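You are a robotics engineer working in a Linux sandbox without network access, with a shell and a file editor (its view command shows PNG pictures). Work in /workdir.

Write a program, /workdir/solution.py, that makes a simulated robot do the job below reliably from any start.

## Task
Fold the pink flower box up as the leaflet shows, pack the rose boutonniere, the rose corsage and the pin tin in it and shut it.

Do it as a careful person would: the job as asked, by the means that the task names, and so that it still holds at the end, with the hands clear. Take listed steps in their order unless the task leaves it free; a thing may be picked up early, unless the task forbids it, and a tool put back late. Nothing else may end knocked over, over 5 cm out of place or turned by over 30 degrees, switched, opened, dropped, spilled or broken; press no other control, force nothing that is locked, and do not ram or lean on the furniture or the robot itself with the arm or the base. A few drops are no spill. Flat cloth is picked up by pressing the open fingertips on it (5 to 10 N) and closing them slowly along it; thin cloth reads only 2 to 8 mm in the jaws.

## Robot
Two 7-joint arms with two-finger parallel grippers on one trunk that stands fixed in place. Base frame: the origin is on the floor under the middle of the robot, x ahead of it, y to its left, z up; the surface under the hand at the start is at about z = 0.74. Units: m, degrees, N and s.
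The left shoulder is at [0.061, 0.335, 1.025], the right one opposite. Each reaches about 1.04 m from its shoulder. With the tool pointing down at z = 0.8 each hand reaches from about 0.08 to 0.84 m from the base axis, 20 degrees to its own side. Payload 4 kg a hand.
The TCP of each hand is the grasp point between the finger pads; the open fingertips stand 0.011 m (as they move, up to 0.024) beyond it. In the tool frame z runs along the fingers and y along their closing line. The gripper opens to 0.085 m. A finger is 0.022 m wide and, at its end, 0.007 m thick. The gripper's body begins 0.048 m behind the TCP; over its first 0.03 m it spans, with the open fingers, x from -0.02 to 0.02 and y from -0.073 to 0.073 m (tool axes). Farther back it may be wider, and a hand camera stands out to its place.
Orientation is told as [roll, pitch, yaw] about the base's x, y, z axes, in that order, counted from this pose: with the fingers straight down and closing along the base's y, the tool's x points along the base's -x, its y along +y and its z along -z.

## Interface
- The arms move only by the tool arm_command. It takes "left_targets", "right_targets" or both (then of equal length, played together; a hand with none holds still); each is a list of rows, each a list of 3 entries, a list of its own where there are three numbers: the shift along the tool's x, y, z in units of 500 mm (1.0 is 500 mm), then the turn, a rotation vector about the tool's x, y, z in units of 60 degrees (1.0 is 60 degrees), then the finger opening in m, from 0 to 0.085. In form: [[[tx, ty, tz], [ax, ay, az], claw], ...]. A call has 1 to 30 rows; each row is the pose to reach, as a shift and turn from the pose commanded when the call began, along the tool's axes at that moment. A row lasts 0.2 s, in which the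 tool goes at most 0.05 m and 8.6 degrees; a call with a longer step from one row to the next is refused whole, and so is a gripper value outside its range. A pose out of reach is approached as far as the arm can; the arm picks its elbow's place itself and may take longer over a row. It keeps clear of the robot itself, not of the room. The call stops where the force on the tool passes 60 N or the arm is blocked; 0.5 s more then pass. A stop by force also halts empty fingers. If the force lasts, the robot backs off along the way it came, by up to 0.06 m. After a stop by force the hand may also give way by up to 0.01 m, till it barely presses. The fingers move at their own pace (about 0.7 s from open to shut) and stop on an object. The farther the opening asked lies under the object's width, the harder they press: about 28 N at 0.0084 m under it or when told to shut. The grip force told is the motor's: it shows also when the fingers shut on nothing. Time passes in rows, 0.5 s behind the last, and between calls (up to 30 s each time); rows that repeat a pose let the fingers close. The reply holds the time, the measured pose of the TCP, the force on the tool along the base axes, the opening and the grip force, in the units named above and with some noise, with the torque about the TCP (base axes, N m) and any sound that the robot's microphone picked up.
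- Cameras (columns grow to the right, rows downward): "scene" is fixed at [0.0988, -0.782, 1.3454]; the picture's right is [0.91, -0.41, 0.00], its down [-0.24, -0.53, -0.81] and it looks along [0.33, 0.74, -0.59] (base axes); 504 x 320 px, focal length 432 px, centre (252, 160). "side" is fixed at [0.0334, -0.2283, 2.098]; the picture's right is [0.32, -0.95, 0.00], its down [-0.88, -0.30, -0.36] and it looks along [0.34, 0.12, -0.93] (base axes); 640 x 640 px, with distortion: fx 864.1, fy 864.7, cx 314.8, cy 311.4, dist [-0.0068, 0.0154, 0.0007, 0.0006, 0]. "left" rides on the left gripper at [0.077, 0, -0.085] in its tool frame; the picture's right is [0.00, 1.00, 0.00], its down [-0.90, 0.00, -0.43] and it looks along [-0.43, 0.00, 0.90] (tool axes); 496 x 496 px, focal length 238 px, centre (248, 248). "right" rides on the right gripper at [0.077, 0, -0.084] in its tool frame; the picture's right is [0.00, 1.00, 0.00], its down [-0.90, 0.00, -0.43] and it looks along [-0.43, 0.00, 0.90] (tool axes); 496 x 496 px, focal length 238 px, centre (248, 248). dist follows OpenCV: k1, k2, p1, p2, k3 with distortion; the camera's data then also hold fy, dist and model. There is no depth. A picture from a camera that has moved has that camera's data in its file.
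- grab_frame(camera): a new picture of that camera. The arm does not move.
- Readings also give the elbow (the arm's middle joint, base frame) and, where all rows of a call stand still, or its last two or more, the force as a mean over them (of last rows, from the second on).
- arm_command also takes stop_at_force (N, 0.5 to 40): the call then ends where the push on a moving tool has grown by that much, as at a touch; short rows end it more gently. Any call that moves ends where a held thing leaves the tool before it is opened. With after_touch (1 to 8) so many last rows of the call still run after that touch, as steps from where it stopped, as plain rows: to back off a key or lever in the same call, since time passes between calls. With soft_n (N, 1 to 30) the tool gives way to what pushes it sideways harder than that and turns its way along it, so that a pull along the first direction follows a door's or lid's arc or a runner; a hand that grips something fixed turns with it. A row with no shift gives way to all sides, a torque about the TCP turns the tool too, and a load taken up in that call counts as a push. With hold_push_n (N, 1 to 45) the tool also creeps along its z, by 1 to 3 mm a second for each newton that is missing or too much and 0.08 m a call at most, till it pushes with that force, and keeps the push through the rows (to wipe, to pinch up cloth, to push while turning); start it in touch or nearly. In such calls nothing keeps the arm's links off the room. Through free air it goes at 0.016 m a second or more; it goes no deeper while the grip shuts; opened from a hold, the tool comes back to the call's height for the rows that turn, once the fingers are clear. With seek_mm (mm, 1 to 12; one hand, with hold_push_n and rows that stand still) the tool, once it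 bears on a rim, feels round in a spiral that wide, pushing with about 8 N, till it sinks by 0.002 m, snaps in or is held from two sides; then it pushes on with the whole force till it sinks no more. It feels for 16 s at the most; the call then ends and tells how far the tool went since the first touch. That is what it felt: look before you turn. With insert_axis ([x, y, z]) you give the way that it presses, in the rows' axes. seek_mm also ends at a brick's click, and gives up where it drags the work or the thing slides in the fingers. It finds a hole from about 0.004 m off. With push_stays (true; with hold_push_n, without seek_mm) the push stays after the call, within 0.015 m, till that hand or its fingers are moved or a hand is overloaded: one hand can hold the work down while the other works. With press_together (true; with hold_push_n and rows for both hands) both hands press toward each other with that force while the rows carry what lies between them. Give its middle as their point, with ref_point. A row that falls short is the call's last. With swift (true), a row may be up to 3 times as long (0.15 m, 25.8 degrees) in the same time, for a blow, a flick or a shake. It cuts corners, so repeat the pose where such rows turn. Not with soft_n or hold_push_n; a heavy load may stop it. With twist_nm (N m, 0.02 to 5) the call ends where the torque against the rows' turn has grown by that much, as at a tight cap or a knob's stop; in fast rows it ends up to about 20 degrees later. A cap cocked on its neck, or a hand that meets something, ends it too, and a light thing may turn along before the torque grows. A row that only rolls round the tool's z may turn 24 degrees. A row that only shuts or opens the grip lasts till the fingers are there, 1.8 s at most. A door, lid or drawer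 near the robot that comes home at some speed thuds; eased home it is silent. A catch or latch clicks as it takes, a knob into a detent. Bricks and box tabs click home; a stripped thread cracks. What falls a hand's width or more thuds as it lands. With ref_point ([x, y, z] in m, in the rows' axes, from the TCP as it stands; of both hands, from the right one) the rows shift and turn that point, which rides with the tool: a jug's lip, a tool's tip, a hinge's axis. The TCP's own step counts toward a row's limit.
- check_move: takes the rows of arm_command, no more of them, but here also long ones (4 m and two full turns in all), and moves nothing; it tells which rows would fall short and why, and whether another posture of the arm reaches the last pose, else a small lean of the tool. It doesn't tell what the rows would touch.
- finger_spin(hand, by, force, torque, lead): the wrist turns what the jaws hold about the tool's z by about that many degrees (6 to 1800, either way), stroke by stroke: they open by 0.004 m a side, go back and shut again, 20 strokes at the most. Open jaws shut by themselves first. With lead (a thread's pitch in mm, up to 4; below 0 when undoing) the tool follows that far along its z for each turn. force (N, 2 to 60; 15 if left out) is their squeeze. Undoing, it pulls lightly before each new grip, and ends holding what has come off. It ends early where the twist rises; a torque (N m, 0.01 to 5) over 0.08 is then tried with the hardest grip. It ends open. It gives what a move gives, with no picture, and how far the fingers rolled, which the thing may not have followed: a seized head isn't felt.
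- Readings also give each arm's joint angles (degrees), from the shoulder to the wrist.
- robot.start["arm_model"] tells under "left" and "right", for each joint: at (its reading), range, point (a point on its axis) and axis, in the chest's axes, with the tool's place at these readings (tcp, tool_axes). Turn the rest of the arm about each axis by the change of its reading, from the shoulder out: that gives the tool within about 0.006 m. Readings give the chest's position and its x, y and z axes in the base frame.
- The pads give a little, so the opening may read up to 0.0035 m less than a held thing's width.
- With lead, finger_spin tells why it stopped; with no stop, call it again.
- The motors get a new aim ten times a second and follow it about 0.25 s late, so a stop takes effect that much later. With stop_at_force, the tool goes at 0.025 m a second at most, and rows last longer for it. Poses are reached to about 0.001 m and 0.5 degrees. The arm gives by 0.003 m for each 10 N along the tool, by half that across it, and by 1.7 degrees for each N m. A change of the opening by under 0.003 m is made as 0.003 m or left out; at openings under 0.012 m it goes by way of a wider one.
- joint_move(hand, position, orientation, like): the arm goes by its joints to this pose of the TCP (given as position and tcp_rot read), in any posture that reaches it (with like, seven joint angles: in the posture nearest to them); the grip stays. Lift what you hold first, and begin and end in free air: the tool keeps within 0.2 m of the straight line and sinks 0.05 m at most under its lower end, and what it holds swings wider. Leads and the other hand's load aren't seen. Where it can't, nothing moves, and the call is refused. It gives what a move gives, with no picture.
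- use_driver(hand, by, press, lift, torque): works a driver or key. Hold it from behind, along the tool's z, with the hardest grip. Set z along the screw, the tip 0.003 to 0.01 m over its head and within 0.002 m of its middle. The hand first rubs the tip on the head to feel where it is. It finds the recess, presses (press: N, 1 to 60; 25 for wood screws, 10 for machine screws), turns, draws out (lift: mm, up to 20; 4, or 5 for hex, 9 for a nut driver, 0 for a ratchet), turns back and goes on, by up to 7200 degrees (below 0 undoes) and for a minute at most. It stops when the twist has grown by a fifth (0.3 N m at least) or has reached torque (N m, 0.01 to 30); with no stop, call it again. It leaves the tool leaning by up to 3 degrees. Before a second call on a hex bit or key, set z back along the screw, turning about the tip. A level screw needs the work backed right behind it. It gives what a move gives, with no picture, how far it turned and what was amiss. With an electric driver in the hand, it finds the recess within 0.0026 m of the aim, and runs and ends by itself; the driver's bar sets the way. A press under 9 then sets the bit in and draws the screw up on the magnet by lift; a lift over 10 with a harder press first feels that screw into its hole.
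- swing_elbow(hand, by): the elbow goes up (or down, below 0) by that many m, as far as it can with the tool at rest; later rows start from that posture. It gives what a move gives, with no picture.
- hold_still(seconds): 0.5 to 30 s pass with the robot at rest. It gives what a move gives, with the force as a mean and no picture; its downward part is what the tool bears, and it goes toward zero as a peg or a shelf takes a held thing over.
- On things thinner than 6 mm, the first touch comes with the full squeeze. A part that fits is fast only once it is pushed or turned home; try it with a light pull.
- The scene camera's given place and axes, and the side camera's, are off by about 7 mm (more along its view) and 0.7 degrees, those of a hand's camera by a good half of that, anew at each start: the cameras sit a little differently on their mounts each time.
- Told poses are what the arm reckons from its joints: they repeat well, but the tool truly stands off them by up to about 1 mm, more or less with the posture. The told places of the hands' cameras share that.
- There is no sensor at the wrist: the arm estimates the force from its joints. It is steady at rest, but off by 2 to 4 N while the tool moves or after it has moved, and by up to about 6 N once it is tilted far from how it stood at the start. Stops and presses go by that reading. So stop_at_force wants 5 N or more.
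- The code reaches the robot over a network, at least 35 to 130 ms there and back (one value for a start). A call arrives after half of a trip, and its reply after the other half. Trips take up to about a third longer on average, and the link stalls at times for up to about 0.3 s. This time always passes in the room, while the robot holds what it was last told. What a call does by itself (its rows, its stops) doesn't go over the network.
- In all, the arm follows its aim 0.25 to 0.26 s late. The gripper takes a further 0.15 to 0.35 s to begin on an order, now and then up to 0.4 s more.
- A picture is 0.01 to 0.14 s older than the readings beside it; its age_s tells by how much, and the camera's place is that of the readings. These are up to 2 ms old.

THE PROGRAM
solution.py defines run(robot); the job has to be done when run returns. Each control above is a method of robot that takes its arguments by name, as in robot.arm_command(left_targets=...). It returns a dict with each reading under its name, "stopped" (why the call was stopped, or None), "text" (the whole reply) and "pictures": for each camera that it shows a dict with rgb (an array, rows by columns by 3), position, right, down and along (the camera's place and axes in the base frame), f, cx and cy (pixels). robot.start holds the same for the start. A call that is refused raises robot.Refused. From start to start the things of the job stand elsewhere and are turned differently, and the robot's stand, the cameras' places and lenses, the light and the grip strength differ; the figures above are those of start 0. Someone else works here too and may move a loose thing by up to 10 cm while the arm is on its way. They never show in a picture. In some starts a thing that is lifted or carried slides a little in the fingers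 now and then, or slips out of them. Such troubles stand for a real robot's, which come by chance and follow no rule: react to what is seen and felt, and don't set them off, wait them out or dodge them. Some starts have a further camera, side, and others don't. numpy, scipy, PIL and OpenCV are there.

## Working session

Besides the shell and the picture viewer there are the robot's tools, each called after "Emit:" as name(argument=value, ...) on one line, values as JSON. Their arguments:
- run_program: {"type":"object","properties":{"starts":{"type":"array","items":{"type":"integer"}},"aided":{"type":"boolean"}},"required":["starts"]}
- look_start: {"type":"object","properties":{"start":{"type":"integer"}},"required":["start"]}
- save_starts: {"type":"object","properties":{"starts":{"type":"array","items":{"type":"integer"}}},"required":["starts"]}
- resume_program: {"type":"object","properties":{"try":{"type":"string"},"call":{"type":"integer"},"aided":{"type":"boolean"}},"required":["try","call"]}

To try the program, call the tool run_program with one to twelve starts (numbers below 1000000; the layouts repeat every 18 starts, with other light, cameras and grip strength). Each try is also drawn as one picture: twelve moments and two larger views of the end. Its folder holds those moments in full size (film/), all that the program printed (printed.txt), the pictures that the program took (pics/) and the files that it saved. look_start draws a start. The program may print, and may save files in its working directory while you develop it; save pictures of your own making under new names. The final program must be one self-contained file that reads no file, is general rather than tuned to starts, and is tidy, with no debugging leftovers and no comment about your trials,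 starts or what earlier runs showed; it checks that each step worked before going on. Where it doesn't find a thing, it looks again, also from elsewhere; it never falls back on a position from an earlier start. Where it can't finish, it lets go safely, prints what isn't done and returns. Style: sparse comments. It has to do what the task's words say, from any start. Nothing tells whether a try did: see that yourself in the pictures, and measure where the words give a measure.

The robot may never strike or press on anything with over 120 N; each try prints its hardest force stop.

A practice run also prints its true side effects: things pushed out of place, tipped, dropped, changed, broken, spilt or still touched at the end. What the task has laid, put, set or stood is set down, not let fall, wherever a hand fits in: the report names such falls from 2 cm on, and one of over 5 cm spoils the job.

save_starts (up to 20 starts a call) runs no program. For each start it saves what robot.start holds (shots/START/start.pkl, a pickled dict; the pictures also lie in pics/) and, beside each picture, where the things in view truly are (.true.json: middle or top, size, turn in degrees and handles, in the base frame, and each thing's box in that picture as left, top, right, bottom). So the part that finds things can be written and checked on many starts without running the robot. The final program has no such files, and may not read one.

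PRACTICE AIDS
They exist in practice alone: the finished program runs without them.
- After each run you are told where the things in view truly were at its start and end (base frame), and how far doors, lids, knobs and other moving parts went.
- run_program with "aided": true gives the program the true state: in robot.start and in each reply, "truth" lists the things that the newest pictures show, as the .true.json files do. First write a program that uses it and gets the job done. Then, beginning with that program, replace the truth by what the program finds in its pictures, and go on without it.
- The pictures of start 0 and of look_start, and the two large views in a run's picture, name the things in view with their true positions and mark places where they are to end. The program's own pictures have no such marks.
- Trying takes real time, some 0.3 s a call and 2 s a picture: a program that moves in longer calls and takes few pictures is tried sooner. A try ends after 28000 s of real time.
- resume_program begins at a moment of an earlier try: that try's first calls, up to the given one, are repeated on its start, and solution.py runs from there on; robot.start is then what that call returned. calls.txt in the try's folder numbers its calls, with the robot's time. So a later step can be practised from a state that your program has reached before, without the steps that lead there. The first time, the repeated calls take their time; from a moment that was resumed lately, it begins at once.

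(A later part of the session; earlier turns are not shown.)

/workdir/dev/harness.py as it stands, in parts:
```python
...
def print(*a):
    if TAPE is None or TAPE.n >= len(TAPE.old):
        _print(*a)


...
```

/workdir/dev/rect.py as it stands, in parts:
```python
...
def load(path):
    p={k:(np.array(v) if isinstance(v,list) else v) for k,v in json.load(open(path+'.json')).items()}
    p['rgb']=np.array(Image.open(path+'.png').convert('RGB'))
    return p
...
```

```bash
cd /workdir; cat src/20_see.py
```

```text
def mirrored(points):
    return points + [(-x, y) for x, y in points[::-1]]


def blank_panels():
    """Name: (parent, direction from its crease, the crease's distance from the middle, outline), as the blank lies flat."""
    panels = {
        "base": (None, (0, 1), 0, mirrored([(HALF_X, -HALF_Y), (HALF_X, HALF_Y)])),
        "front": ("base", (0, -1), HALF_Y, mirrored([(86, -139.5), (86, -HALF_Y)])),
        "top": ("front", (0, -1), 139.5, mirrored([(83, -146.2), (83, -139.5)])),
        "inner": ("top", (0, -1), 146.2, mirrored([(80.8, -201.3), (83.3, -146.2)])),
        "back": ("base", (0, 1), HALF_Y, mirrored([(86, HALF_Y), (86, LID_Y)])),
        "lid": ("back", (0, 1), LID_Y, mirrored([(WING_X, LID_Y), (WING_X, FLAP_Y)])),
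        "flap": ("lid", (0, 1), FLAP_Y, mirrored([(78, FLAP_Y), (66, FLAP_Y + FLAP)]))}
    wing = [(WING_X, 145), (92, 147), (101, 153), (110, 163), (120.5, 178), (132.1, 199), (132.1, 266), (WING_X, 286)]
    for s in (-1, 1):
        edge = s * 144.4
        panels["tab", s] = ("inner", (0, -1), 201, [(30 * s, -201), (65 * s, -201), (65 * s, -204), (30 * s, -204)])
        panels["side", s] = ("base", (s, 0), HALF_X, [(s * HALF_X, -EAR_Y), (edge, -EAR_Y), (edge, EAR_Y), (s * HALF_X, EAR_Y)])
        panels["wing", s] = ("lid", (s, 0), WING_X, [(s * x, y) for x, y in wing])
        for e in (-1, 1):
            ear = [(89.5, EAR_Y), (142.5, EAR_Y), (142.5, 117), (132, 138), (89.5, 138)]
            panels["ear", s, e] = (("side", s), (0, e), EAR_Y, [(s * x, e * y) for x, y in ear])
    return panels


PANELS = blank_panels()


def slabs(angles):
    """The corners of every panel, in the box's frame, with the creases folded by these angles."""
    placed, corners = {None: (np.eye(3), np.zeros(3))}, {}
    for name, (parent, out, crease, outline) in PANELS.items():
        R, t = placed[parent]
        if angles.get(name):
            pivot = np.array([out[0] * crease, out[1] * crease, CARD / 2])
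            S = rot([out[1], -out[0], 0], angles[name])
            R, t = R @ S, t + R @ (pivot - S @ pivot)
        placed[name] = R, t
        corners[name] = np.array([(x, y, z) for z in (0 if angles else 2, CARD) for x, y in outline]) @ R.T + t
    R, t = placed["back" if angles.get("tipped") else "base"]
    return {name: (points - t) @ R for name, points in corners.items()}


class View:
    """A hand camera's picture. Its mount is the camera's error: a shift in mm and a turn in degrees, in its own axes."""

    def __init__(self, picture, hand, mounts):
        self.hand, self.mounts = hand, mounts
        self.position = np.array(picture["position"], float)
        self.axes = np.array([picture[k] for k in ("right", "down", "along")], float)
        self.focal = np.array([picture["f"], picture.get("fy", picture["f"])])
        self.centre = np.array([picture["cx"], picture["cy"]]) - 0.5
        self.rgb = cv2.GaussianBlur(np.asarray(picture["rgb"], np.float32), (0, 0), 0.7) + 4
        r, g, b = self.rgb.transpose(2, 0, 1)
        self.red = r - g
        self.hue = np.log(r * b / g ** 2)
        self.leaf = self.hue < -0.65
        self.green = (self.hue < -0.17) & ~self.leaf & (r < g) & (g > 30)
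        self.pink = (self.hue > 0.1) & (r > 1.1 * g) & (r > 50)
        self.clear = np.ones(r.shape, np.uint8)
        fingers = np.array([(0, 1), (0, 0.9), (0.33, 0.67), (0.41, 0.67), (0.43, 0.56), (0.57, 0.56), (0.59, 0.67), (0.67, 0.67), (1, 0.9), (1, 1)])
        cv2.fillPoly(self.clear, [np.int32(fingers * r.shape[::-1])], 0)

    def project(self, p):
        mount = self.mounts[self.hand]
        c = ((p - self.position) @ self.axes.T - mount[:3] / 1000) @ Rot.from_rotvec(np.radians(mount[3:])).as_matrix()
        return self.centre + self.focal * c[..., :2] / np.maximum(c[..., 2:], 0.02)

    def onto_table(self, p):
        return self.position + (p - self.position) * (self.position[2] - TABLE) / np.maximum(self.position[2] - p[:, 2:], 0.03)

    def sample(self, layer, pixels, beyond=0.0):
        return cv2.remap(np.asarray(layer, np.float32), np.float32(pixels), None, cv2.INTER_LINEAR, borderValue=beyond)

    def silhouette(self, box, corners):
        mask = np.zeros(self.hue.shape, np.uint8)
        for points in corners:
            cv2.fillConvexPoly(mask, cv2.convexHull(np.int32(self.project(box.point(points)) * 16)), 1, shift=4)
        return mask

    def edges(self, box, angles, span):
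        """Pairs places on the box's outline with where its pink meets the table's green; also counts the places in view."""
        corners = slabs(angles)
        rows, first = [], 0
        for points in corners.values():
            pixels = self.project(box.point(points))
            hull = cv2.convexHull(np.float32(pixels), returnPoints=False)[:, 0]
            for i, j in zip(hull, np.roll(hull, -1)):
                d = pixels[j] - pixels[i]
                n = min(int(np.linalg.norm(d) / 4), 60)
                rows += [(first + i, first + j, (k + 0.5) / n, *unit([d[1], -d[0]])) for k in range(n)]
            first += len(points)
        rows = np.array(rows)
        ends, share, normal = rows[:, :2].astype(int), rows[:, 2:3], rows[:, 3:]
        at = self.project(box.point(between(corners, ends, share)))
        steps = np.arange(-span - 3, span + 3.1, 0.5)
        line = at[:, None] + normal[:, None] * steps[:, None]
        exposed = self.sample(self.silhouette(box, corners.values()), line, 1)[:, (steps > 2) & (steps < 6)].max(1) == 0
        exposed &= self.sample(self.clear, line).min(1) > 0.99
        red, pink, green = (self.sample(layer, line) for layer in (self.red, self.pink, self.green))
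        fall = (red[:, 4:-8] - red[:, 8:-4]) * (pink[:, :-12] > 0.5) * (green[:, 12:] > 0.5)
        k = fall.argmax(1)
        part = red[np.arange(len(at))[:, None], k[:, None] + np.arange(13)]
        inside = np.clip((part - part[:, -1:]) / np.maximum(part[:, :1] - part[:, -1:], 1), 0, 1)
        seen = at + normal * (steps[k] + 0.5 * (inside.sum(1) - 0.5))[:, None]
        keep = exposed & (fall.max(1) > 12)
        in_view = keep | exposed & ((pink + green)[:, [0, -1]].min(1) > 0.5)
        return ends[keep], share[keep], normal[keep], seen[keep], int(in_view.sum())

    def shows_out(self, box, angles, name, slack):
        """Whether a panel is seen standing out where it would at this slack angle."""
        folded = cv2.dilate(self.silhouette(box, slabs(angles).values()), np.ones((7, 7), np.uint8))
        region = (self.silhouette(box, [slabs({**angles, name: slack})[name]]) > folded) & (self.clear > 0)
        return self.pink[region].sum() > 0.5 * region.sum() > 20


def between(corners, ends, share):
    points = np.vstack(list(corners.values()))
    return points[ends[:, 0]] * (1 - share) + points[ends[:, 1]] * share


def fit_box(views, box, angles, free=(), mounts=None):
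    """Lays the box's outline on the pictures; frees its place, some creases and, if given, the cameras' mounts.

    Returns the place, the angles and the share of the outline that was found there."""
    def unpack(x):
        if mounts:
            mounts.update(zip(HANDS, x[-12:].reshape(2, 6)))
        return Frame([x[0] / 1000, x[1] / 1000, TABLE], x[2]), {**angles, **dict(zip(free, x[3:]))}

    def misses(x):
        place, folds = unpack(x)
        corners = slabs(folds)
        return np.concatenate([((view.project(place.point(between(corners, ends, share))) - seen) * normal).sum(1)
                               for view, (ends, share, normal, seen, _) in zip(views, pairs)])

    x = np.r_[box.origin[:2] * 1000, box.heading, [angles[n] for n in free], np.zeros(12 if mounts else 0)]
    weight = np.r_[0.2, 0.2, 0.4, [0.25] * len(free), [0.3, 0.3, 0.15, 3, 3, 3] * 2 if mounts else []]
    start = x.copy()
    for span in (14, 7, 3, 3):
        pairs = [view.edges(*unpack(x), span) for view in views]
        x = least_squares(lambda x: np.r_[misses(x), (x - start) * weight], x, loss="cauchy", f_scale=span / 5, x_scale="jac", max_nfev=10).x
    found = (np.abs(misses(x)) < 2).sum() / max(60, sum(p[-1] for p in pairs))
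    return (*unpack(x), found)


class Chart:
    """A grid on a level plane, onto which pictures are laid."""

    def __init__(self, low, high, cell, height=0.0):
        self.low, self.cell = np.array(low, float), cell
        x, y = np.meshgrid(*(np.arange(a, b, cell) for a, b in zip(low, high)))
        self.points = np.dstack([x, y, np.full(x.shape, TABLE + height)])

    def lay(self, view, layer):
        return view.sample(layer, view.project(self.points))

    def index(self, p):
        return (np.asarray(p)[..., :2] - self.low) / self.cell

    def cover(self, shapes):
        mask = np.zeros(self.points.shape[:2], np.uint8)
        for points in shapes:
            cv2.fillConvexPoly(mask, cv2.convexHull(np.int32(self.index(points) * 16)), 1, shift=4)
        return mask


def search_box(views, near, angles, headings):
    """The box's rough place, by matching its shape all over the table, at these headings."""
    chart, stamp = Chart((-0.3, -1.1), (1.3, 1.1), 0.008), Chart((-0.36, -0.36), (0.361, 0.361), 0.008)
    votes = [chart.lay(v, v.clear * (v.pink * 1.0 - v.green)) for v in views]
    corners, best = slabs(angles).values(), (-np.inf, None)
    for heading in headings:
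        box, scores = Frame(near, heading), 0
        for view, vote in zip(views, votes):
            shape = stamp.cover(view.onto_table(box.point(points)) - box.origin for points in corners)
            scores = scores + cv2.matchTemplate(vote, np.float32(shape), cv2.TM_CCORR)
        _, score, _, (column, row) = cv2.minMaxLoc(scores)
        if score > best[0]:
            best = score, Frame(chart.points[row, column] + (0.36, 0.36, 0), heading)
    return best[1]


def spot_items(view, box, angles, item):
    """The places and directions (toward the head) of what looks like this item."""
    centre = view.position[:2]
    chart = Chart(centre - 0.5, centre + 0.5, 0.0015, item.seen_at / 1000)
    grown = cv2.dilate(view.silhouette(box, slabs(angles).values()), np.ones((9, 9), np.uint8))
    level = np.median(view.rgb[view.green][:, 0]) if view.green.any() else 255
    pale = (np.abs(view.hue) < 0.17) & (view.rgb[..., 0] > 1.2 * level)
    mask = np.uint8(chart.lay(view, (view.pink if item.pink else pale) & (view.clear > grown)) > 0.5)
    ground = chart.lay(view, view.green | view.leaf) > 0.5
    whole = chart.lay(view, view.clear) > 0.99
    found = []
    for contour in cv2.findContours(cv2.morphologyEx(mask, cv2.MORPH_CLOSE, np.ones((3, 3))), cv2.RETR_EXTERNAL, cv2.CHAIN_APPROX_NONE)[0]:
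        if not item.area[0] < cv2.contourArea(contour) * 1.5 ** 2 < item.area[1]:
            continue
        blob = cv2.drawContours(np.zeros_like(mask), [contour], 0, 1, -1)
        inner, outer = (cv2.dilate(blob, np.ones((n, n))) for n in (5, 11))
        points = chart.points[blob > 0][:, :2]
        middle = points.mean(0)
        spread, axes = np.linalg.eigh(np.cov((points - middle).T * 1000))
        if ground[outer > inner].mean() < 0.45 or not whole[inner > 0].all() or not item.spread[0] < spread[0] ** 0.5 < item.spread[1]:
            continue
        axis = axes[:, 1]
        along = (points - middle) @ axis
        if (along ** 3).sum() > 0:
            axis, along = -axis, -along
        if item.from_tail:
            stem = points[along < along.min() + 0.03]
            middle = stem.mean(0) + axis * (item.from_tail / 1000 - 0.015)
        found.append((np.array([*middle, TABLE]), np.array([*axis, 0])))
    return found
```

```bash
cd /workdir; cat src/40_fold.py; echo ------------; cat dev/main_full.py; echo -----------; cat dev/harness.py
```

```text
class Job:
    def __init__(self, robot):
        self.arms = Arms(robot)
        self.box = None
        self.bias = {h: np.zeros(3) for h in HANDS}

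    def set_box(self, box):
        self.box = box
        self.front, self.back = ("right", "left") if box.M[1, 1] > 0 else ("left", "right")

    def end(self, hand):
        """Which end of the box a hand comes from: -1 the front, 1 the lid."""
        return -1 if hand == self.front else 1

    def finger(self, hand, tip, lean=0.0, gap=0.0):
        """A pose with the jaws closing across the box, leaning toward the hand's own end."""
        e = self.end(hand)
        while True:
            pose = self.box.pose(tip, [0, -e * sin(lean), -cos(lean)], [0, e * cos(lean), -sin(lean)], gap)
            if lean <= 0 or self.arms.chain[hand].extent(*pose[:2]) > FOLDED:
                return pose
            lean -= 1

    def tip(self, hand, commanded=False):
        p, R = self.arms.cmd[hand] if commanded else self.arms.pose(hand)
        return self.box.local(p + R[:, 2] * tip_length(self.arms.claw[hand]))

    def force(self, hand):
        return self.box.M.T @ (self.arms.force(hand) - self.bias[hand])

    def tare(self, hand):
        self.bias[hand] = self.arms.force(hand)

    def nudge(self, hand, by, step=0.004):
        self.arms.shift(hand, self.box.M @ np.asarray(by, float) / 1000, step, rest=2)

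    def bear(self, hand, want, rounds=4):
        for _ in range(rounds):
            miss = self.force(hand) - want
            if np.abs(miss).max() < 2.5:
                break
            self.nudge(hand, np.clip(miss * [0.7, 0.7, 0.5], -8, 8))

    def hold(self, hand, x, y, want, lean=20.0):
        floor = CARD + 11 * sin(lean)
        self.arms.move({hand: [self.finger(hand, (x, y, 90), lean), self.finger(hand, (x, y, floor + 5), lean)]}, rest=2)
        self.tare(hand)
        self.nudge(hand, (0, 0, -9))
        self.bear(hand, want)

    def rise(self, hand, z=110):
        self.nudge(hand, (0, 0, z - self.tip(hand, True)[2]), 0.03)

    def find_table(self, hand):
        for _ in range(5):
            if self.force(hand)[2] > 1.5 or self.tip(hand)[2] < -2.5:
                break
            self.nudge(hand, (0, 0, -1.0))

    def push_edge(self, hand, inward, newtons):
        for _ in range(8):
            miss = newtons + self.force(hand) @ inward
            if miss < 1.5:
                return
            self.nudge(hand, inward * min(0.6 * miss, 7.0))
        raise Trouble("the card's edge wasn't felt")

    def raise_panel(self, hand, s, hinge, width, y, y_over, angle):
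        """Lifts a flat side or wing by friction on its edge and bends it to an angle."""
        A = self.arms
        inward = np.array([-s, 0.0, 0.0])
        x = s * (hinge + width + FINGER + 5)
        A.move({hand: [self.finger(hand, (x, y, 90)), self.finger(hand, (x, y, 4))]}, rest=2)
        self.tare(hand)
        self.nudge(hand, (0, 0, -4.5))
        self.find_table(hand)
        self.push_edge(hand, inward, 14)
        real, cmd = self.tip(hand), self.tip(hand, True)
        give = s * (real[0] - cmd[0])
        hinge = s * real[0] - FINGER - width
        say(self, 'edge hinge %.1f give %.1f' % (hinge, give), [hand])
        A.move({hand: [self.finger(hand, (s * (hinge + FINGER + (width - give) * cos(a) + 1.5 * sin(a)), cmd[1],
                                          min(cmd[2], real[2]) + (width - 0.7 * give) * sin(a))) for a in range(5, 66, 5)]})
        self.bend_panel(hand, s, hinge + 2, width, y_over, angle)

    def bend_panel(self, hand, s, hinge, width, y, angle):
        A = self.arms
        r = 0.7 * width

        def at(a, out=0):
            return self.finger(hand, (s * (hinge + r * cos(a) + 1.5 * sin(a) + FINGER + out), y, 1.5 + r * sin(a) - 1.5 * cos(a)), 20)

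        A.move({hand: [at(a) for a in np.linspace(90, angle, 6)]}, step=0.008, turn=4)
        A.robot.hold_still(seconds=7)
        say(self, 'bent', [hand])
        truth(self, [other(hand)])
        A.move({hand: [at(115), at(90), at(80, 22)]}, step=0.01)

    def fold_ear(self, hand, s, angle):
        A, e = self.arms, self.end(hand)
        z, lean = 27, 20

        def at(a, r, corner, out=0.0):
            x = HALF_X + 3 - r * sin(a) + (1.5 + out) * cos(a) + FINGER * corner
            y = EAR_Y + r * cos(a) + (1.5 + out) * sin(a) + 11 * cos(lean)
            return np.array([s * x, e * y, z])

        start = at(-12, 42, 1, 16)
        way = [at(a, 40, 1) for a in range(0, 91, 10)] + [at(a, r, -1) for a, r in zip(np.linspace(100, angle, 6), np.linspace(30, 47, 6))]
        A.move({hand: [self.finger(hand, start + (0, 0, 70), lean), self.finger(hand, start, lean)]})
        A.move({hand: [self.finger(hand, p, lean) for p in way]}, step=0.008)
        A.robot.hold_still(seconds=6)
        say(self, 'ear', [hand])
        truth(self, [other(hand)])
        A.move({hand: [self.finger(hand, p, lean) for p in (at(125, 49, -1), at(105, 50, -1), at(85, 50, -1, 12), at(85, 50, -1, 12) + (0, 0, 70))]}, step=0.012)

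    def lengthwise(self, y, z, lean=0.0, gap=0.0):
        """The front hand with its jaws closing along the box, placed by the leading finger's outer corner."""
        u = np.array([0, cos(lean), sin(lean)])
        return self.box.pose(np.array([0, y, z]) - u * (gap / 2 + FINGER), [0, sin(lean), -cos(lean)], [1, 0, 0], gap / 1000)

    def astride(self, y, z, lean, gap):
        """The same, placed by the trailing finger's inner corner."""
        return self.lengthwise(y + (gap + FINGER) * cos(lean), z + (gap + FINGER) * sin(lean), lean, gap)

    def raise_front(self):
        A, F, at = self.arms, self.front, self.lengthwise
        inward = np.array([0, 1.0, 0])
        A.move({F: [at(-207, 60), at(-207, 4)]}, rest=2)
        self.tare(F)
        self.nudge(F, (0, 0, -4.5))
        self.find_table(F)
        self.push_edge(F, inward, 10)
        real, cmd = self.tip(F), self.tip(F, True)
        reach = -HALF_Y - cmd[1] - FINGER
        A.move({F: [at(-HALF_Y - (reach - a / 4) * cos(a), min(cmd[2], real[2]) + reach * sin(a)) for a in (3, 6, 10, 15, 20, 24, 28)]}, rest=10)
        truth(self)
        A.move({F: [at(-198, 36), at(-214, 25), at(-211, 2)]}, step=0.01, rest=2)
        truth(self)
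        self.tare(F)
        self.push_edge(F, inward, 6)
        say(self, 'edge', [F])
        for p in [(-192, 20), (-175, 44), (-153, 65, 10), (-126, 80, 25), (-97, 86, 35), (-68, 82, 25), (-49, 63, 10)]:
            A.move({F: [at(*p)]}, step=0.008, turn=4)
            say(self, str(p), [F]); truth(self)
        A.robot.hold_still(seconds=5)
        A.move({F: [at(*p) for p in [(-68, 85, 25), (-105, 100, 35), (-160, 100, 45)]]}, step=0.015)
        truth(self)

    def fold_panel(self, hand, out, hinge, width, lift_at, bend_at, angle):
        """Lifts a flat panel by friction on its edge and creases it; out points from its crease to its edge."""
        A, e = self.arms, self.end(hand)
        out = np.array(out, float)
        along = np.abs(np.cross(out, UP))

        def at(d, z, place, lean=0.0):
            tip = out * (d + FINGER) + along * place + UP * z
            if out[0]:
                return self.finger(hand, tip, lean)
            return self.box.pose(tip, [0, -e * sin(lean), -cos(lean)], [1, 0, 0])

        A.move({hand: [at(hinge + width + 5, 90, lift_at), at(hinge + width + 5, 4, lift_at)]}, rest=2)
        self.tare(hand)
        self.nudge(hand, (0, 0, -4.5))
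        self.find_table(hand)
        self.push_edge(hand, -out, 14)
        real, cmd = self.tip(hand), self.tip(hand, True)
        give = (real - cmd) @ out
        hinge = real @ out - FINGER - width
        say(self, 'edge hinge %.1f give %.1f' % (hinge, give), [hand])
        A.move({hand: [at(hinge + (width - give) * cos(a) + 1.5 * sin(a), min(cmd[2], real[2]) + (width - 0.7 * give) * sin(a), lift_at)
                       for a in range(5, 56, 5)]})
        A.move({hand: [at(hinge + width - 5, 42, lift_at), at(hinge + width + 14, 30, bend_at, 20), at(hinge + width + 10, 6, bend_at, 20)]}, step=0.015)
        truth(self)
        A.move({hand: [at(hinge + 5 + width * cos(a), max(6, width * sin(a) - 17), bend_at, 20) for a in range(25, 86, 5)]})
        say(self, 'up', [hand]); truth(self)
        r = 0.7 * width

        def bent(a, clear=0.0):
            return at(hinge + 2 + r * cos(a) + 1.5 * sin(a) + clear, 1.5 + r * sin(a) - 1.5 * cos(a), bend_at, 20)

        A.move({hand: [bent(a) for a in np.linspace(95, angle, 6)]}, step=0.008, turn=4)
        A.robot.hold_still(seconds=7)
        say(self, 'bent', [hand])
        truth(self)
        A.move({hand: [bent((angle + 90) / 2), bent(90), bent(80, 22)]}, step=0.01)
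        truth(self)
------------


def main(robot):
    J = Job(robot); A = J.arms
    J.set_box(true_frame(truth(J, ('side', 'scene'))))
    F, B = J.front, J.back
    A.swing(B, J.finger(B, (0, 120, 200), 20))
    A.swing(F, J.finger(F, (-150, -60, 200), 0))
    J.hold(B, 0, 5, np.array([6, 0, 30]))
    J.raise_panel(F, -1, HALF_X, WALL, 0, -45, 154)
    J.rise(F)
    A.move({F: [J.finger(F, (-100, -110, 110), 20), J.finger(F, (157, -110, 110), 10)]})
    J.bear(B, np.array([-6, 0, 30]))
    J.raise_panel(F, 1, HALF_X, WALL, 0, -45, 154)
    J.rise(F)
    J.bear(B, np.array([0, 0, 20]))
    truth(J, [B])
    for s in (1, -1):
        J.fold_ear(F, s, 145)
        truth(J, [B])
    J.rise(B); A.move({B: [J.finger(B, (0, 140, 110), 20)]})
    J.hold(F, 0, -5, np.array([0, 0, 15]))
    for s in (1, -1):
        J.fold_ear(B, s, 145)
        truth(J, [F])
    J.rise(F); A.move({F: [J.finger(F, (0, -200, 150), 20)]})
    J.hold(B, 0, 35, np.array([0, 4, 25]))
    truth(J, [B, F, 'side'])

    J.raise_front()
    for p in [(-165, 60, 60, 85), (-128, 38, 60, 85), (-105, 44, 60, 85), (-84, 47, 60, 85), (-84, 47, 60, 44), (-84, 47, 45, 44), (-84, 47, 45, 38), (-84, 46, 25, 38),
              (-84, 46, 25, 33), (-84, 42, 8, 33), (-84, 42, 8, 27), (-84, 32, 0, 27), (-84, 20, 0, 28), (-84, 22, 0, 28), (-84, 21, 0, 20), (-84, 24, 0, 14), (-84, 26, 0, 10), (-84, 26, 0, 2), (-84, 26, 0, 30)]:
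        A.move({F: [J.astride(*p)]}, step=0.008, turn=4, rest=3)
        say(J, str(p), [F]); truth(J)
    truth(J, [F, B])
    J.rise(F, 90); A.grip(F, 0)
    A.move({F: [J.finger(F, (0, -78, 90), 0), J.finger(F, (0, -78, 66), 0)]}, rest=2)
    J.tare(F); J.nudge(F, (0, 0, -6)); J.bear(F, np.array([0, 0, 12]))
    say(J, 'top'); truth(J)
    J.rise(F, 90); truth(J)
    J.rise(B, 110)
    J.hold(B, 0, 255, np.array([0, 4, 28]))
    J.set_box(J.box.moved((-0.5, -3, 0)))

    def corner(y, z, lean):
        return J.finger(F, np.array([0, y, z]) - 11 * np.array([0, cos(lean), sin(lean)]), lean)
    A.move({F: [corner(-95, 90, 35), corner(-90, 50, 35)]}, rest=2)
    J.tare(F)
    J.push_edge(F, np.array([0, 1.0, 0]), 4)
    say(J, 'front'); truth(J)
    y0 = J.tip(F, True)[1] + 11 * cos(35)
    v = np.array([y0 - HALF_Y, 50 - 1.5])
    def arc(a, out=0):
        return corner(HALF_Y + (v[0] - out) * cos(a) + v[1] * sin(a), 1.5 - (v[0] - out) * sin(a) + v[1] * cos(a), max(0, 35 - a / 2))
    for a in range(0, 90, 15):
        A.move({F: [arc(b) for b in range(a + 5, a + 16, 5)]})
        say(J, 'tip %d' % (a + 15)); truth(J)
    A.robot.hold_still(seconds=5)
    A.move({F: [arc(b) for b in range(85, 44, -5)] + [arc(42, 25)]})
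    truth(J, ['side', 'scene'])
    A.move({F: [J.finger(F, (-60, -10, 230), 10), J.finger(F, (-150, 150, 200), 0)]})
    for s in (-1, 1):
        J.bear(B, np.array([-6 * s, 0, 30]))
        J.fold_panel(F, (s, 0, 0), 82.1, 51, 250, 210, 147)
        J.rise(F, 130)
        if s < 0:
            A.move({F: [J.finger(F, (-100, 140, 190), 20), J.finger(F, (145, 140, 190), 10)]})
    J.rise(B, 110)
    A.move({B: [J.box.pose((0, 354, 120), [0, 0, -1], [1, 0, 0])]})
    A.move({F: [J.finger(F, (100, 150, 170), 20), J.finger(F, (0, 200, 130), 20)]})
    J.hold(F, 0, 215, np.array([0, -6, 30]))
    J.fold_panel(B, (0, 1, 0), 292.7, 49, 0, 0, 116)
    truth(J, ['side', 'scene'])

    def flap(turn, gap, r=24):
        y, z = 292.7 - HALF_Y + r * cos(64), r * sin(64)
        a = 64 + turn
        return J.box.pose((0, HALF_Y + y * cos(turn) - z * sin(turn), 1.5 + y * sin(turn) + z * cos(turn)), [0, -cos(a), -sin(a)], [1, 0, 0], gap)
    A.move({B: [flap(0, 0, 90)]})
    A.grip(B, 0.03)
    A.move({B: [flap(0, 0.03)]}, step=0.015)
    A.grip(B, 0)
    say(J, 'flap'); truth(J)
    J.rise(F, 150)
    A.move({F: [J.finger(F, (0, 100, 230), 20), J.finger(F, (0, -150, 230), 20)]})
    for t in range(0, 50, 10):
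        A.move({B: [flap(b, 0) for b in (t + 3, t + 6, t + 10)]})
        say(J, 'lower %d' % (t + 10), [B]); truth(J)
    A.grip(B, 0.03)
    A.move({B: [flap(50, 0.03, 110)]})
    T = truth(J, ['side', 'scene'])
    c = T['pink flower box']['centre']
    J.set_box(Frame([c[0], c[1], 0.74], 88.7))

    def lead(hand, y, z, lean):
        e = J.end(hand)
        return J.finger(hand, np.array([0, y, z]) - 11 * np.array([0, -e * cos(lean), sin(lean)]), lean)

    def on_lid(wall, alpha, r, lean, clear=0.0):
        y, z = HALF_Y + 58.2 * cos(wall), 1.5 + 58.2 * sin(wall)
        return lead(B, y + r * cos(alpha) + (1.5 + clear) * sin(alpha), z + r * sin(alpha) - (1.5 + clear) * cos(alpha), lean)
    A.move({B: [lead(B, 270, 260, 0), lead(B, 300, 200, 30), lead(B, 290, 125, 58), on_lid(39, 39, 120, 58, 14)]})
    A.move({F: [lead(F, -100, 130, 40), lead(F, -95, 48, 40), lead(F, -84, 48, 40)]}, step=0.02, rest=2)
    J.tare(F)
    say(J, 'block'); truth(J)
    J.tare(B)
    A.move({B: [on_lid(*p) for p in [(55, 58, 110, 55), (68, 76, 60, 50), (80, 92, 38, 50), (88, 112, 36, 45), (89, 130, 36, 35), (89, 140, 36, 25), (89, 150, 36, 18), (89, 160, 36, 12), (89, 164, 36, 10)]]}, step=0.008, turn=4, rest=1)
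    say(J, 'lid'); truth(J)
    A.move({F: [lead(F, -112, 60, 35), lead(F, -112, 108, 20)]}, step=0.012)
    say(J, 'round'); truth(J)
    for p in [(-87, 101, 20), (-77, 92, 20), (-66, 87, 20), (-66, 76, 20), (-66, 65, 20)]:
        A.move({F: [lead(F, *p)]}, step=0.006, turn=4, rest=1)
        say(J, str(p)); truth(J)
    A.move({F: [lead(F, -90, 70, 20), lead(F, -90, 125, 20), lead(F, -50, 125, 20)]}, step=0.012)
    say(J, 'over'); truth(J)
    J.tare(F)
    for z in (100, 85, 72, 62):
        A.move({F: [lead(F, -54, z + 7, 20)]}, step=0.006, rest=1)
        say(J, 'z %d' % z); truth(J)
    J.bear(F, np.array([0, 0, 15]))
    A.robot.hold_still(seconds=10)
    say(J, 'shut'); truth(J)
    J.rise(F, 130); truth(J)
    J.rise(B, 130); truth(J)
    A.robot.hold_still(seconds=20)
    truth(J, [F, B, 'scene'])


run = taped(main, RESUME)
-----------


import pickle, os


class Tape:
    def __init__(self, robot, resume):
        self.robot, self.log, self.old, self.n = robot, [], [], 0
        self.Refused = robot.Refused
        self.start = robot.start
        if resume:
            d = pickle.load(open('/workdir/runs/%s/tape.pkl' % resume[0], 'rb'))
            self.start, self.old = d['start'], d['log'][:resume[1]]

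    def __getattr__(self, name):
        def call(**kw):
            if self.n < len(self.old):
                nm, okw, r = self.old[self.n]
                if nm != name or str(okw)[:4000] != str(kw)[:4000]:
                    if not getattr(Tape, 'warned', 0):
                        _print('TAPE MISMATCH at', self.n + 1, nm, name, 'of', len(self.old)); Tape.warned = 1
            else:
                try:
                    r = getattr(self.robot, name)(**kw)
                except self.Refused as e:
                    r = ('refused', str(e))
            self.n += 1
            self.log.append((name, kw, r))
            if isinstance(r, tuple):
                print('REFUSED', name, r[1][:300])
                raise self.Refused(r[1])
            extra = [l[:170] for l in r['text'].split('\n') if not l.startswith(('stops so far', 't:', 'left_', 'right_', 'chest')) and 'joints allow' not in l and l.strip() not in ('', 'taken')]
            if extra and name != 'check_move':
                print('  #%d' % self.n, *extra)
            if 'passed its limit' in r['text'] and self.n > len(self.old):
                raise SystemError('force stop')
            return r
        return call

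    def save(self):
        pickle.dump({'start': self.start, 'log': self.log}, open('tape.pkl', 'wb'))


_print = print
TAPE = None
QUIET = ('inner wall', 'wall top', 'front wall', 'left front ear', 'right front ear')


def print(*a):
    if TAPE is None or TAPE.n >= len(TAPE.old):
        _print(*a)


def truth(job, cams=('side',), show=True):
    T = {}
    for c in cams:
        r = job.arms.robot.grab_frame(camera=c)
        T.update({t['name'].replace('pink flower box ', ''): t for t in r.get('truth', [])})
    if show and T:
        b = T.get('pink flower box')
        print('   #%d T' % TAPE.n, ' '.join('%s=%.0f' % (''.join(w[0] for w in n.split()) if n not in ('lid',) else n, t['now']) for n, t in sorted(T.items()) if 'now' in t and abs(t['now']) > 1.5 and (not QUIET or n not in QUIET)),
              'box %s %s %s' % (np.round(job.box.local(b['centre'])).astype(int), b['yaw'], b['tilt']) if b and getattr(job, 'box', None) else '')
    return T


def true_frame(T):
    b = T['pink flower box']
    c = np.array(b['centre']); h = b['yaw'] + 90
    if 'lid' in T and abs(T['lid']['centre'][2] - 0.741) < 0.002:
        d = np.array(T['lid']['centre']) - c
        h = math.degrees(math.atan2(d[1], d[0]))
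    return Frame([c[0], c[1], 0.74], h)


def say(job, tag, hands=HANDS):
    A = job.arms
    print('#%d' % TAPE.n, tag, *['%s %s F%s g%.1f' % (h[0], np.round(job.tip(h), 1), np.round(job.box.M.T @ A.force(h), 1), A.gap(h) * 1000) for h in hands])


def taped(main, resume):
    def run(robot):
        global TAPE
        np.set_printoptions(suppress=True, linewidth=200)
        TAPE = Tape(robot, resume)
        try:
            main(TAPE)
        finally:
            TAPE.save()
    return run
```

```bash
cd /workdir; cat dev/main.py; echo ------; cat dev/off.py; echo -----; cat dev/show.py; echo ----; cat dev/maps.py; ls runs runs/030_start14 runs/030_start14/pics shots/4 shots/4/pics; cat shots/4/pics/000_side.true.json | head -c 5000
```

```text
def main(robot):
    J = Job(robot); A = J.arms
    T = truth(J, ('side', 'scene'))
    J.set_box(true_frame(T))
    F, B = J.front, J.back
    A.move({h: [(np.array([*A.cmd[h][0][:2], 1.12]), A.cmd[h][1], 0.0)] for h in HANDS}, step=0.045)
    X, Y = np.eye(3)[:2]
    order = HANDS if A.cmd['left'][0][1] + A.cmd['right'][0][1] < 0 else HANDS[::-1]
    for h in order:
        s = A.chain[h].side
        A.swing(h, (np.array([0.42, 0.36 * s, 1.12]), aim([sin(20), 0, -cos(20)], X), 0.0))
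    T.update(truth(J, ['left', 'right', 'scene']))
    c = J.box.point((0, 70, 0))
    for h in HANDS:
        s = A.chain[h].side
        home = (*A.cmd[h], 0.0)
        for yaw, tilt, d in [(0, 10, 0.24), (90, 5, 0.26)]:
            cam = np.array([cos(yaw), s * sin(yaw), 0])
            R = aim(cam * sin(tilt) - UP * cos(tilt), cam)
            p = np.array([min(c[0], 0.58), s * max(s * c[1], -0.05), 0.74]) + UP * d - cam * 0.04
            A.move({h: [(p, R, 0.0)]}, step=0.045, turn=8.4, rest=1)
            T.update(truth(J, [h]))
        A.move({h: [home]}, step=0.045, turn=8.4)
    for n in ('rose boutonniere', 'rose corsage', 'pin tin'):
        c = np.array(T[n]['centre'])
        h = HANDS[int(c[1] < 0)]
        home = (*A.cmd[h], 0.0)
        R = aim([sin(15), 0, -cos(15)], X)
        A.move({h: [(np.array([c[0] - 0.05, c[1], 1.05]), R, OPEN), (np.array([c[0] - 0.05, c[1], 0.83]), R, OPEN)]}, step=0.045, turn=8.4, rest=1)
        truth(J, [h])
        A.move({h: [(np.array([c[0] - 0.05, c[1], 1.05]), R, OPEN), home]}, step=0.045, turn=8.4)
    J.set_box(true_frame(truth(J, ('side', 'scene'))))
    spots = {F: (0, -60), B: (0, 200)}
    for h in HANDS:
        J.hold(h, *spots[h], np.array([0, 0, 6]), 10)
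    say(J, 'pressed')
    tips = {h: J.tip(h, True) for h in HANDS}
    old = J.box
    goal = np.array([old.origin[0] - 0.07, old.origin[1] + 0.02, 0.74]), 90 * np.sign(old.heading)
    ways = {h: [] for h in HANDS}
    for k in np.linspace(0, 1, 9)[1:]:
        J.box = Frame(old.origin + (goal[0] - old.origin) * k, old.heading + (goal[1] - old.heading) * k)
        for h in HANDS:
            ways[h].append(J.finger(h, tips[h], 10))
    A.move(ways, step=0.02, rest=2)
    say(J, 'dragged'); truth(J, ['side', 'scene'])
    for h in HANDS:
        J.rise(h)
    truth(J, ['side', 'scene'])


run = taped(main, RESUME)
------
import pickle, json, glob, time
from PIL import Image
exec(''.join(open(f).read() for f in sorted(glob.glob('/workdir/src/*.py'))))
np.set_printoptions(suppress=True, precision=2, linewidth=200)

def tape(run):
    return pickle.load(open('/workdir/runs/%s/tape.pkl' % run, 'rb'))

def frames(run):
    out = []
    for n, (name, kw, r) in enumerate(tape(run)['log']):
        if name == 'grab_frame':
            out.append((n + 1, kw['camera'], r['pictures'][kw['camera']], {t['name'].replace('pink flower box ', ''): t for t in r.get('truth', [])}))
    return out

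def exact(T, guess):
    P = {'pink flower box': (0, 0), 'back wall': (0, 110.7), 'lid': (0, 216.25), 'lid flap': (0, 317.2), 'front wall': (0, -110.55), 'wall top': (0, -142.85)}
    P = {k: v for k, v in P.items() if k in T and abs(T[k]['centre'][2] - 0.7415) < 0.002}
    f = lambda x: np.concatenate([(Frame([x[0], x[1], TABLE], x[2]).point((*v, 0)) - T[k]['centre'])[:2] * 1000 for k, v in P.items()] + [[(x[2] - guess.heading) * 0.01]])
    x = least_squares(f, [*guess.origin[:2], guess.heading]).x
    return Frame([x[0], x[1], TABLE], x[2])
-----
import sys
from PIL import Image
run=sys.argv[1]; ims=[]
for n in sys.argv[2:]:
    crop=None
    if ':' in n:
        n,c=n.split(':'); crop=list(map(int,c.split(',')))
    im=Image.open('runs/%s/%s.png'%(run,n if '/' in n else 'pics/'+n)).convert('RGB')
    if crop: im=im.crop(crop)
    ims.append(im.resize((int(im.width*500/im.height),500),Image.LANCZOS))
W=Image.new('RGB',(sum(i.width for i in ims),500)); x=0
for im in ims: W.paste(im,(x,0)); x+=im.width
W.save('/tmp/a.png')
----
import sys; sys.path.insert(0,'dev')
from rect import *
W=Image.new('RGB',(400*4,250*5))
for s in range(18):
    im=rectify(load(f'shots/{s}/pics/000_side'),(0,0),0,(0.1,1.1),(-0.8,0.8),0.004,z=0.74)[::-1,::-1].copy()
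    for x in np.arange(0.2,1.1,0.2):
        v=int((1.1-x)/0.004); cv2.line(im,(0,v),(400,v),(0,0,255),1)
        cv2.putText(im,'%.1f'%x,(2,v-2),0,0.4,(255,255,0))
    cv2.line(im,(200,0),(200,250),(0,0,255),1)
    cv2.putText(im,str(s),(360,20),0,0.7,(255,0,0),2)
    W.paste(Image.fromarray(im),((s%4)*400,(s//4)*250))
W.save('/tmp/a.png')
runs:
002_start0
003_start0
004_start0
005_start0
006_start0
007_start0
008_start0
009_start4
010_start4
011_start4
012_start4
013_start4
014_start4
015_start4
016_start4
017_start4
018_start4
019_start4
020_start4
021_start4
022_start4
023_start4
024_start4
025_start4
026_start4
027_start4
028_start4
029_start14
029_start16
030_start14
030_start16

runs/030_start14:
calls.txt
film
film.png
pics
printed.txt
solution.py
tape.pkl

runs/030_start14/pics:
000_left.json
000_left.png
000_right.json
000_right.png
000_scene.json
000_scene.png
000_side.json
000_side.png
001_side.json
001_side.png
002_scene.json
002_scene.png
008_left.json
008_left.png
009_right.json
009_right.png
010_scene.json
010_scene.png
012_left.json
012_left.png
015_left.json
015_left.png
019_right.json
019_right.png
021_right.json
021_right.png
025_right.json
025_right.png
029_left.json
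029_left.png
033_right.json
033_right.png
035_side.json
035_side.png
036_scene.json
036_scene.png
046_side.json
046_side.png
047_scene.json
047_scene.png
050_side.json
050_side.png
051_scene.json
051_scene.png

shots/4:
pics
start.pkl

shots/4/pics:
000_left.json
000_left.png
000_left.true.json
000_right.json
000_right.png
000_right.true.json
000_scene.json
000_scene.png
000_scene.true.json
000_side.json
000_side.png
000_side.true.json
{"time_s": 0.0, "things": [{"name": "pink flower box", "centre": [0.4, -0.045, 0.741], "size": [0.173, 0.163, 0.003], "yaw": -1.0, "tilt": 0, "foot_top_z": [0.74, 0.743], "box": [217, 256, 340, 375]}, {"name": "rose boutonniere", "centre": [0.478, -0.348, 0.753], "size": [0.077, 0.053, 0.031], "yaw": 6.0, "tilt": 3, "foot_top_z": [0.736, 0.771], "box": [200, 459, 244, 492]}, {"name": "pink flower box inside", "top": [0.4, -0.044, 0.743], "size": [0.146, 0.126], "yaw": -1.0}, {"name": "rose corsage", "centre": [0.573, 0.391, 0.755], "size": [0.09, 0.046, 0.029], "yaw": 154.0, "tilt": 0, "foot_top_z": [0.74, 0.769], "box": [455, 167, 490, 207]}, {"name": "pin tin", "centre": [0.27, -0.434, 0.75], "size": [0.05, 0.05, 0.02], "yaw": -97.0, "tilt": 0, "foot_top_z": [0.74, 0.76], "box": [85, 432, 115, 460]}, {"name": "pink flower box back wall", "centre": [0.403, 0.065, 0.741], "moves": "turns", "axis": [1.0, -0.03, 0.0], "pivot": [0.402, 0.036, 0.741], "now": -0.0, "shut_open": [90.0, 0.0], "box": [269, 233, 357, 306]}, {"name": "pink flower box right back ear", "centre": [0.518, 0.059, 0.741], "handles": [[0.515, 0.082, 0.741]], "moves": "turns", "axis": [1.0, -0.03, 0.0], "pivot": [0.518, 0.03, 0.741], "now": 0.0, "shut_open": [90.0, 0.0], "box": [340, 284, 376, 324]}, {"name": "pink flower box lid", "centre": [0.406, 0.171, 0.741], "moves":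 "turns", "axis": [1.0, -0.03, 0.0], "pivot": [0.404, 0.094, 0.741], "now": 0.0, "shut_open": [90.0, 0.0], "box": [288, 193, 399, 282]}, {"name": "pink flower box right lid wing", "centre": [0.51, 0.172, 0.741], "handles": [[0.53, 0.185, 0.741]], "moves": "turns", "axis": [-0.03, -1.0, 0.0], "pivot": [0.488, 0.169, 0.741], "now": 0.0, "shut_open": [90.0, 0.0], "box": [357, 224, 412, 282]}, {"name": "pink flower box right side", "centre": [0.516, -0.048, 0.741], "moves": "turns", "axis": [-0.03, -1.0, 0.0], "pivot": [0.487, -0.048, 0.741], "now": -0.0, "shut_open": [90.0, 0.0], "box": [292, 308, 364, 392]}, {"name": "pink flower box inner wall", "centre": [0.396, -0.22, 0.741], "handles": [[0.395, -0.241, 0.741]], "moves": "turns", "axis": [-1.0, 0.03, 0.0], "pivot": [0.396, -0.192, 0.741], "now": -0.0, "shut_open": [90.0, 0.0], "box": [182, 350, 269, 425]}, {"name": "flower box leaflet", "centre": [0.719, 0.076, 0.873], "size": [0.42, 0.193, 0.265], "yaw": -93.0, "tilt": 0, "foot_top_z": [0.74, 1.005], "box": [347, 242, 603, 478]}, {"name": "pink flower box left back ear", "centre": [0.288, 0.065, 0.741], "handles": [[0.299, 0.087, 0.741]], "moves": "turns", "axis": [1.0, -0.03, 0.0], "pivot": [0.286, 0.036, 0.741], "now": 0.0, "shut_open": [90.0, 0.0], "box": [245, 221, 284, 256]}, {"name": "pink flower box wall top", "centre": [0.397, -0.188, 0.741], "moves": "turns", "axis": [-1.0, 0.03, 0.0], "pivot": [0.397, -0.185, 0.741], "now": -0.0, "shut_open": [90.0, 0.0], "box": [198, 348, 270, 401]}, {"name": "pink flower box left lid wing", "centre": [0.301, 0.177, 0.741], "handles": [[0.282, 0.192, 0.741]], "moves": "turns", "axis": [0.03, 1.0, 0.0], "pivot": [0.324, 0.173, 0.741], "now": 0.0, "shut_open": [90.0, 0.0], "box": [283, 184, 320, 232]}, {"name": "pink flower box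 left side", "centre": [0.285, -0.042, 0.741], "moves": "turns", "axis": [0.03, 1.0, 0.0], "pivot": [0.314, -0.043, 0.741], "now": -0.0, "shut_open": [90.0, 0.0], "box": [195, 241, 267, 321]}]}
```

View /workdir/start0/pics/000_side.png

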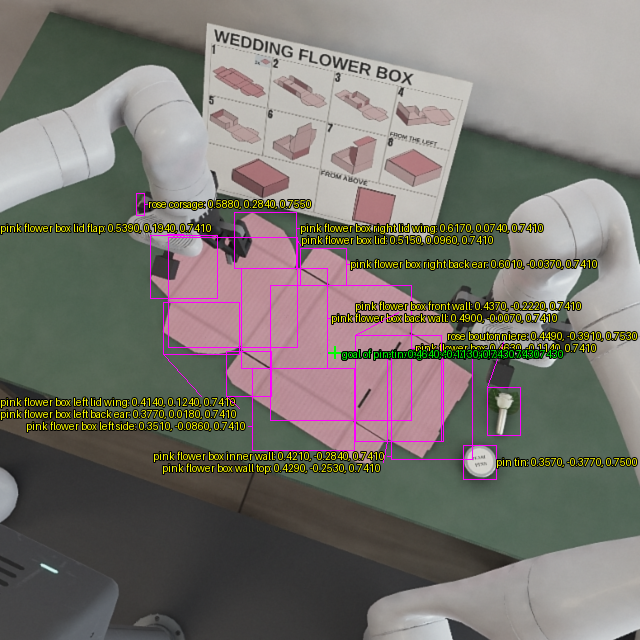

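View /workdir/start0/pics/000_scene.png

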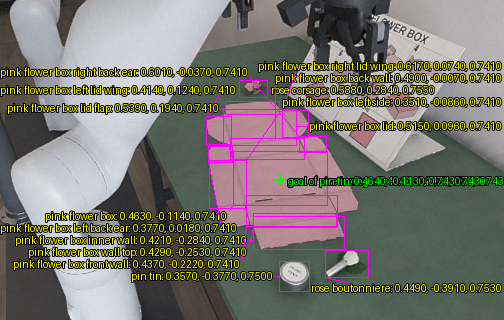

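```bash
cd /workdir; python3 dev/maps.py; python3 - <<'E'
import json,numpy as np,glob
for s in range(18):
    T={}
    for f in glob.glob(f'shots/{s}/pics/*.true.json'):
        T.update({t['name']:t for t in json.load(open(f))['things']})
    b=T['pink flower box']; 
    l=T.get('pink flower box lid') or T.get('pink flower box back wall')
    d=np.array(l['centre'])-b['centre']
    print(s,b['centre'][:2],round(np.degrees(np.arctan2(d[1],d[0]))),*[(n[5:9],T[n]['centre'][:2],T[n]['yaw']) if n in T else None for n in('rose boutonniere','rose corsage','pin tin','flower box leaflet')])
E
```

```text
0 [0.463, -0.114] 76 ('bout', [0.449, -0.391], 7.0) ('cors', [0.588, 0.284], 21.0) ('in', [0.357, -0.377], -62.0) None
1 [0.556, 0.029] 76 ('bout', [0.534, -0.244], -16.0) ('cors', [0.67, 0.513], -107.0) ('in', [0.437, -0.273], -149.0) None
2 [0.525, 0.008] -52 ('bout', [0.529, -0.336], 21.0) ('cors', [0.582, 0.376], -154.0) ('in', [0.44, -0.34], 4.0) None
3 [0.612, -0.086] 93 ('bout', [0.614, -0.345], 2.0) ('cors', [0.554, 0.343], -42.0) ('in', [0.463, -0.372], -98.0) None
4 [0.4, -0.045] 88 ('bout', [0.478, -0.348], 6.0) ('cors', [0.573, 0.391], 154.0) ('in', [0.27, -0.434], -97.0) ('r bo', [0.719, 0.076], -93.0)
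5 [0.374, 0.155] -76 ('bout', [0.636, -0.195], -22.0) ('cors', [0.452, 0.417], 20.0) ('in', [0.405, -0.307], -27.0) ('r bo', [0.75, 0.205], -102.0)
6 [0.377, -0.125] 109 ('bout', [0.381, -0.398], -16.0) ('cors', [0.657, 0.313], 104.0) ('in', [0.47, -0.344], 8.0) None
7 [0.395, -0.091] 58 ('bout', [0.52, -0.277], -28.0) ('cors', [0.495, 0.359], 99.0) ('in', [0.37, -0.368], -1.0) ('r bo', [0.761, -0.109], -107.0)
8 [0.411, -0.052] 91 ('bout', [0.519, -0.305], 22.0) ('cors', [0.341, 0.386], -78.0) ('in', [0.298, -0.32], -146.0) ('r bo', [0.691, 0.012], -81.0)
9 [0.34, -0.202] 77 ('bout', [0.489, -0.494], -27.0) ('cors', [0.322, 0.243], 139.0) ('in', [0.586, -0.463], 84.0) None
10 [0.511, -0.169] 69 ('bout', [0.711, -0.424], 2.0) ('cors', [0.557, 0.231], 80.0) ('in', [0.562, -0.546], -27.0) None
11 [0.562, -0.049] 99 ('bout', [0.561, -0.289], -17.0) ('cors', [0.566, 0.363], 153.0) ('in', [0.578, -0.418], 82.0) None
12 [0.418, 0.051] -109 ('bout', [0.586, -0.239], -26.0) ('cors', [0.457, 0.427], -67.0) ('in', [0.352, -0.442], -124.0) None
13 [0.437, -0.073] 98 ('bout', [0.556, -0.389], -29.0) ('cors', [0.459, 0.35], -93.0) ('in', [0.297, -0.38], 111.0) None
14 [0.579, -0.064] 113 ('bout', [0.45, -0.332], -33.0) ('cors', [0.554, 0.435], 76.0) ('in', [0.627, -0.435], -116.0) None
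15 [0.567, -0.056] 108 ('bout', [0.558, -0.303], -5.0) ('cors', [0.78, 0.219], 145.0) ('in', [0.452, -0.349], 57.0) None
16 [0.527, 0.234] -117 ('bout', [0.594, -0.198], 19.0) ('cors', [0.446, 0.52], -28.0) ('in', [0.499, -0.212], 31.0) None
17 [0.61, 0.078] -84 ('bout', [0.724, -0.297], -3.0) ('cors', [0.718, 0.47], -47.0) ('in', [0.8, -0.382], 141.0) None
```

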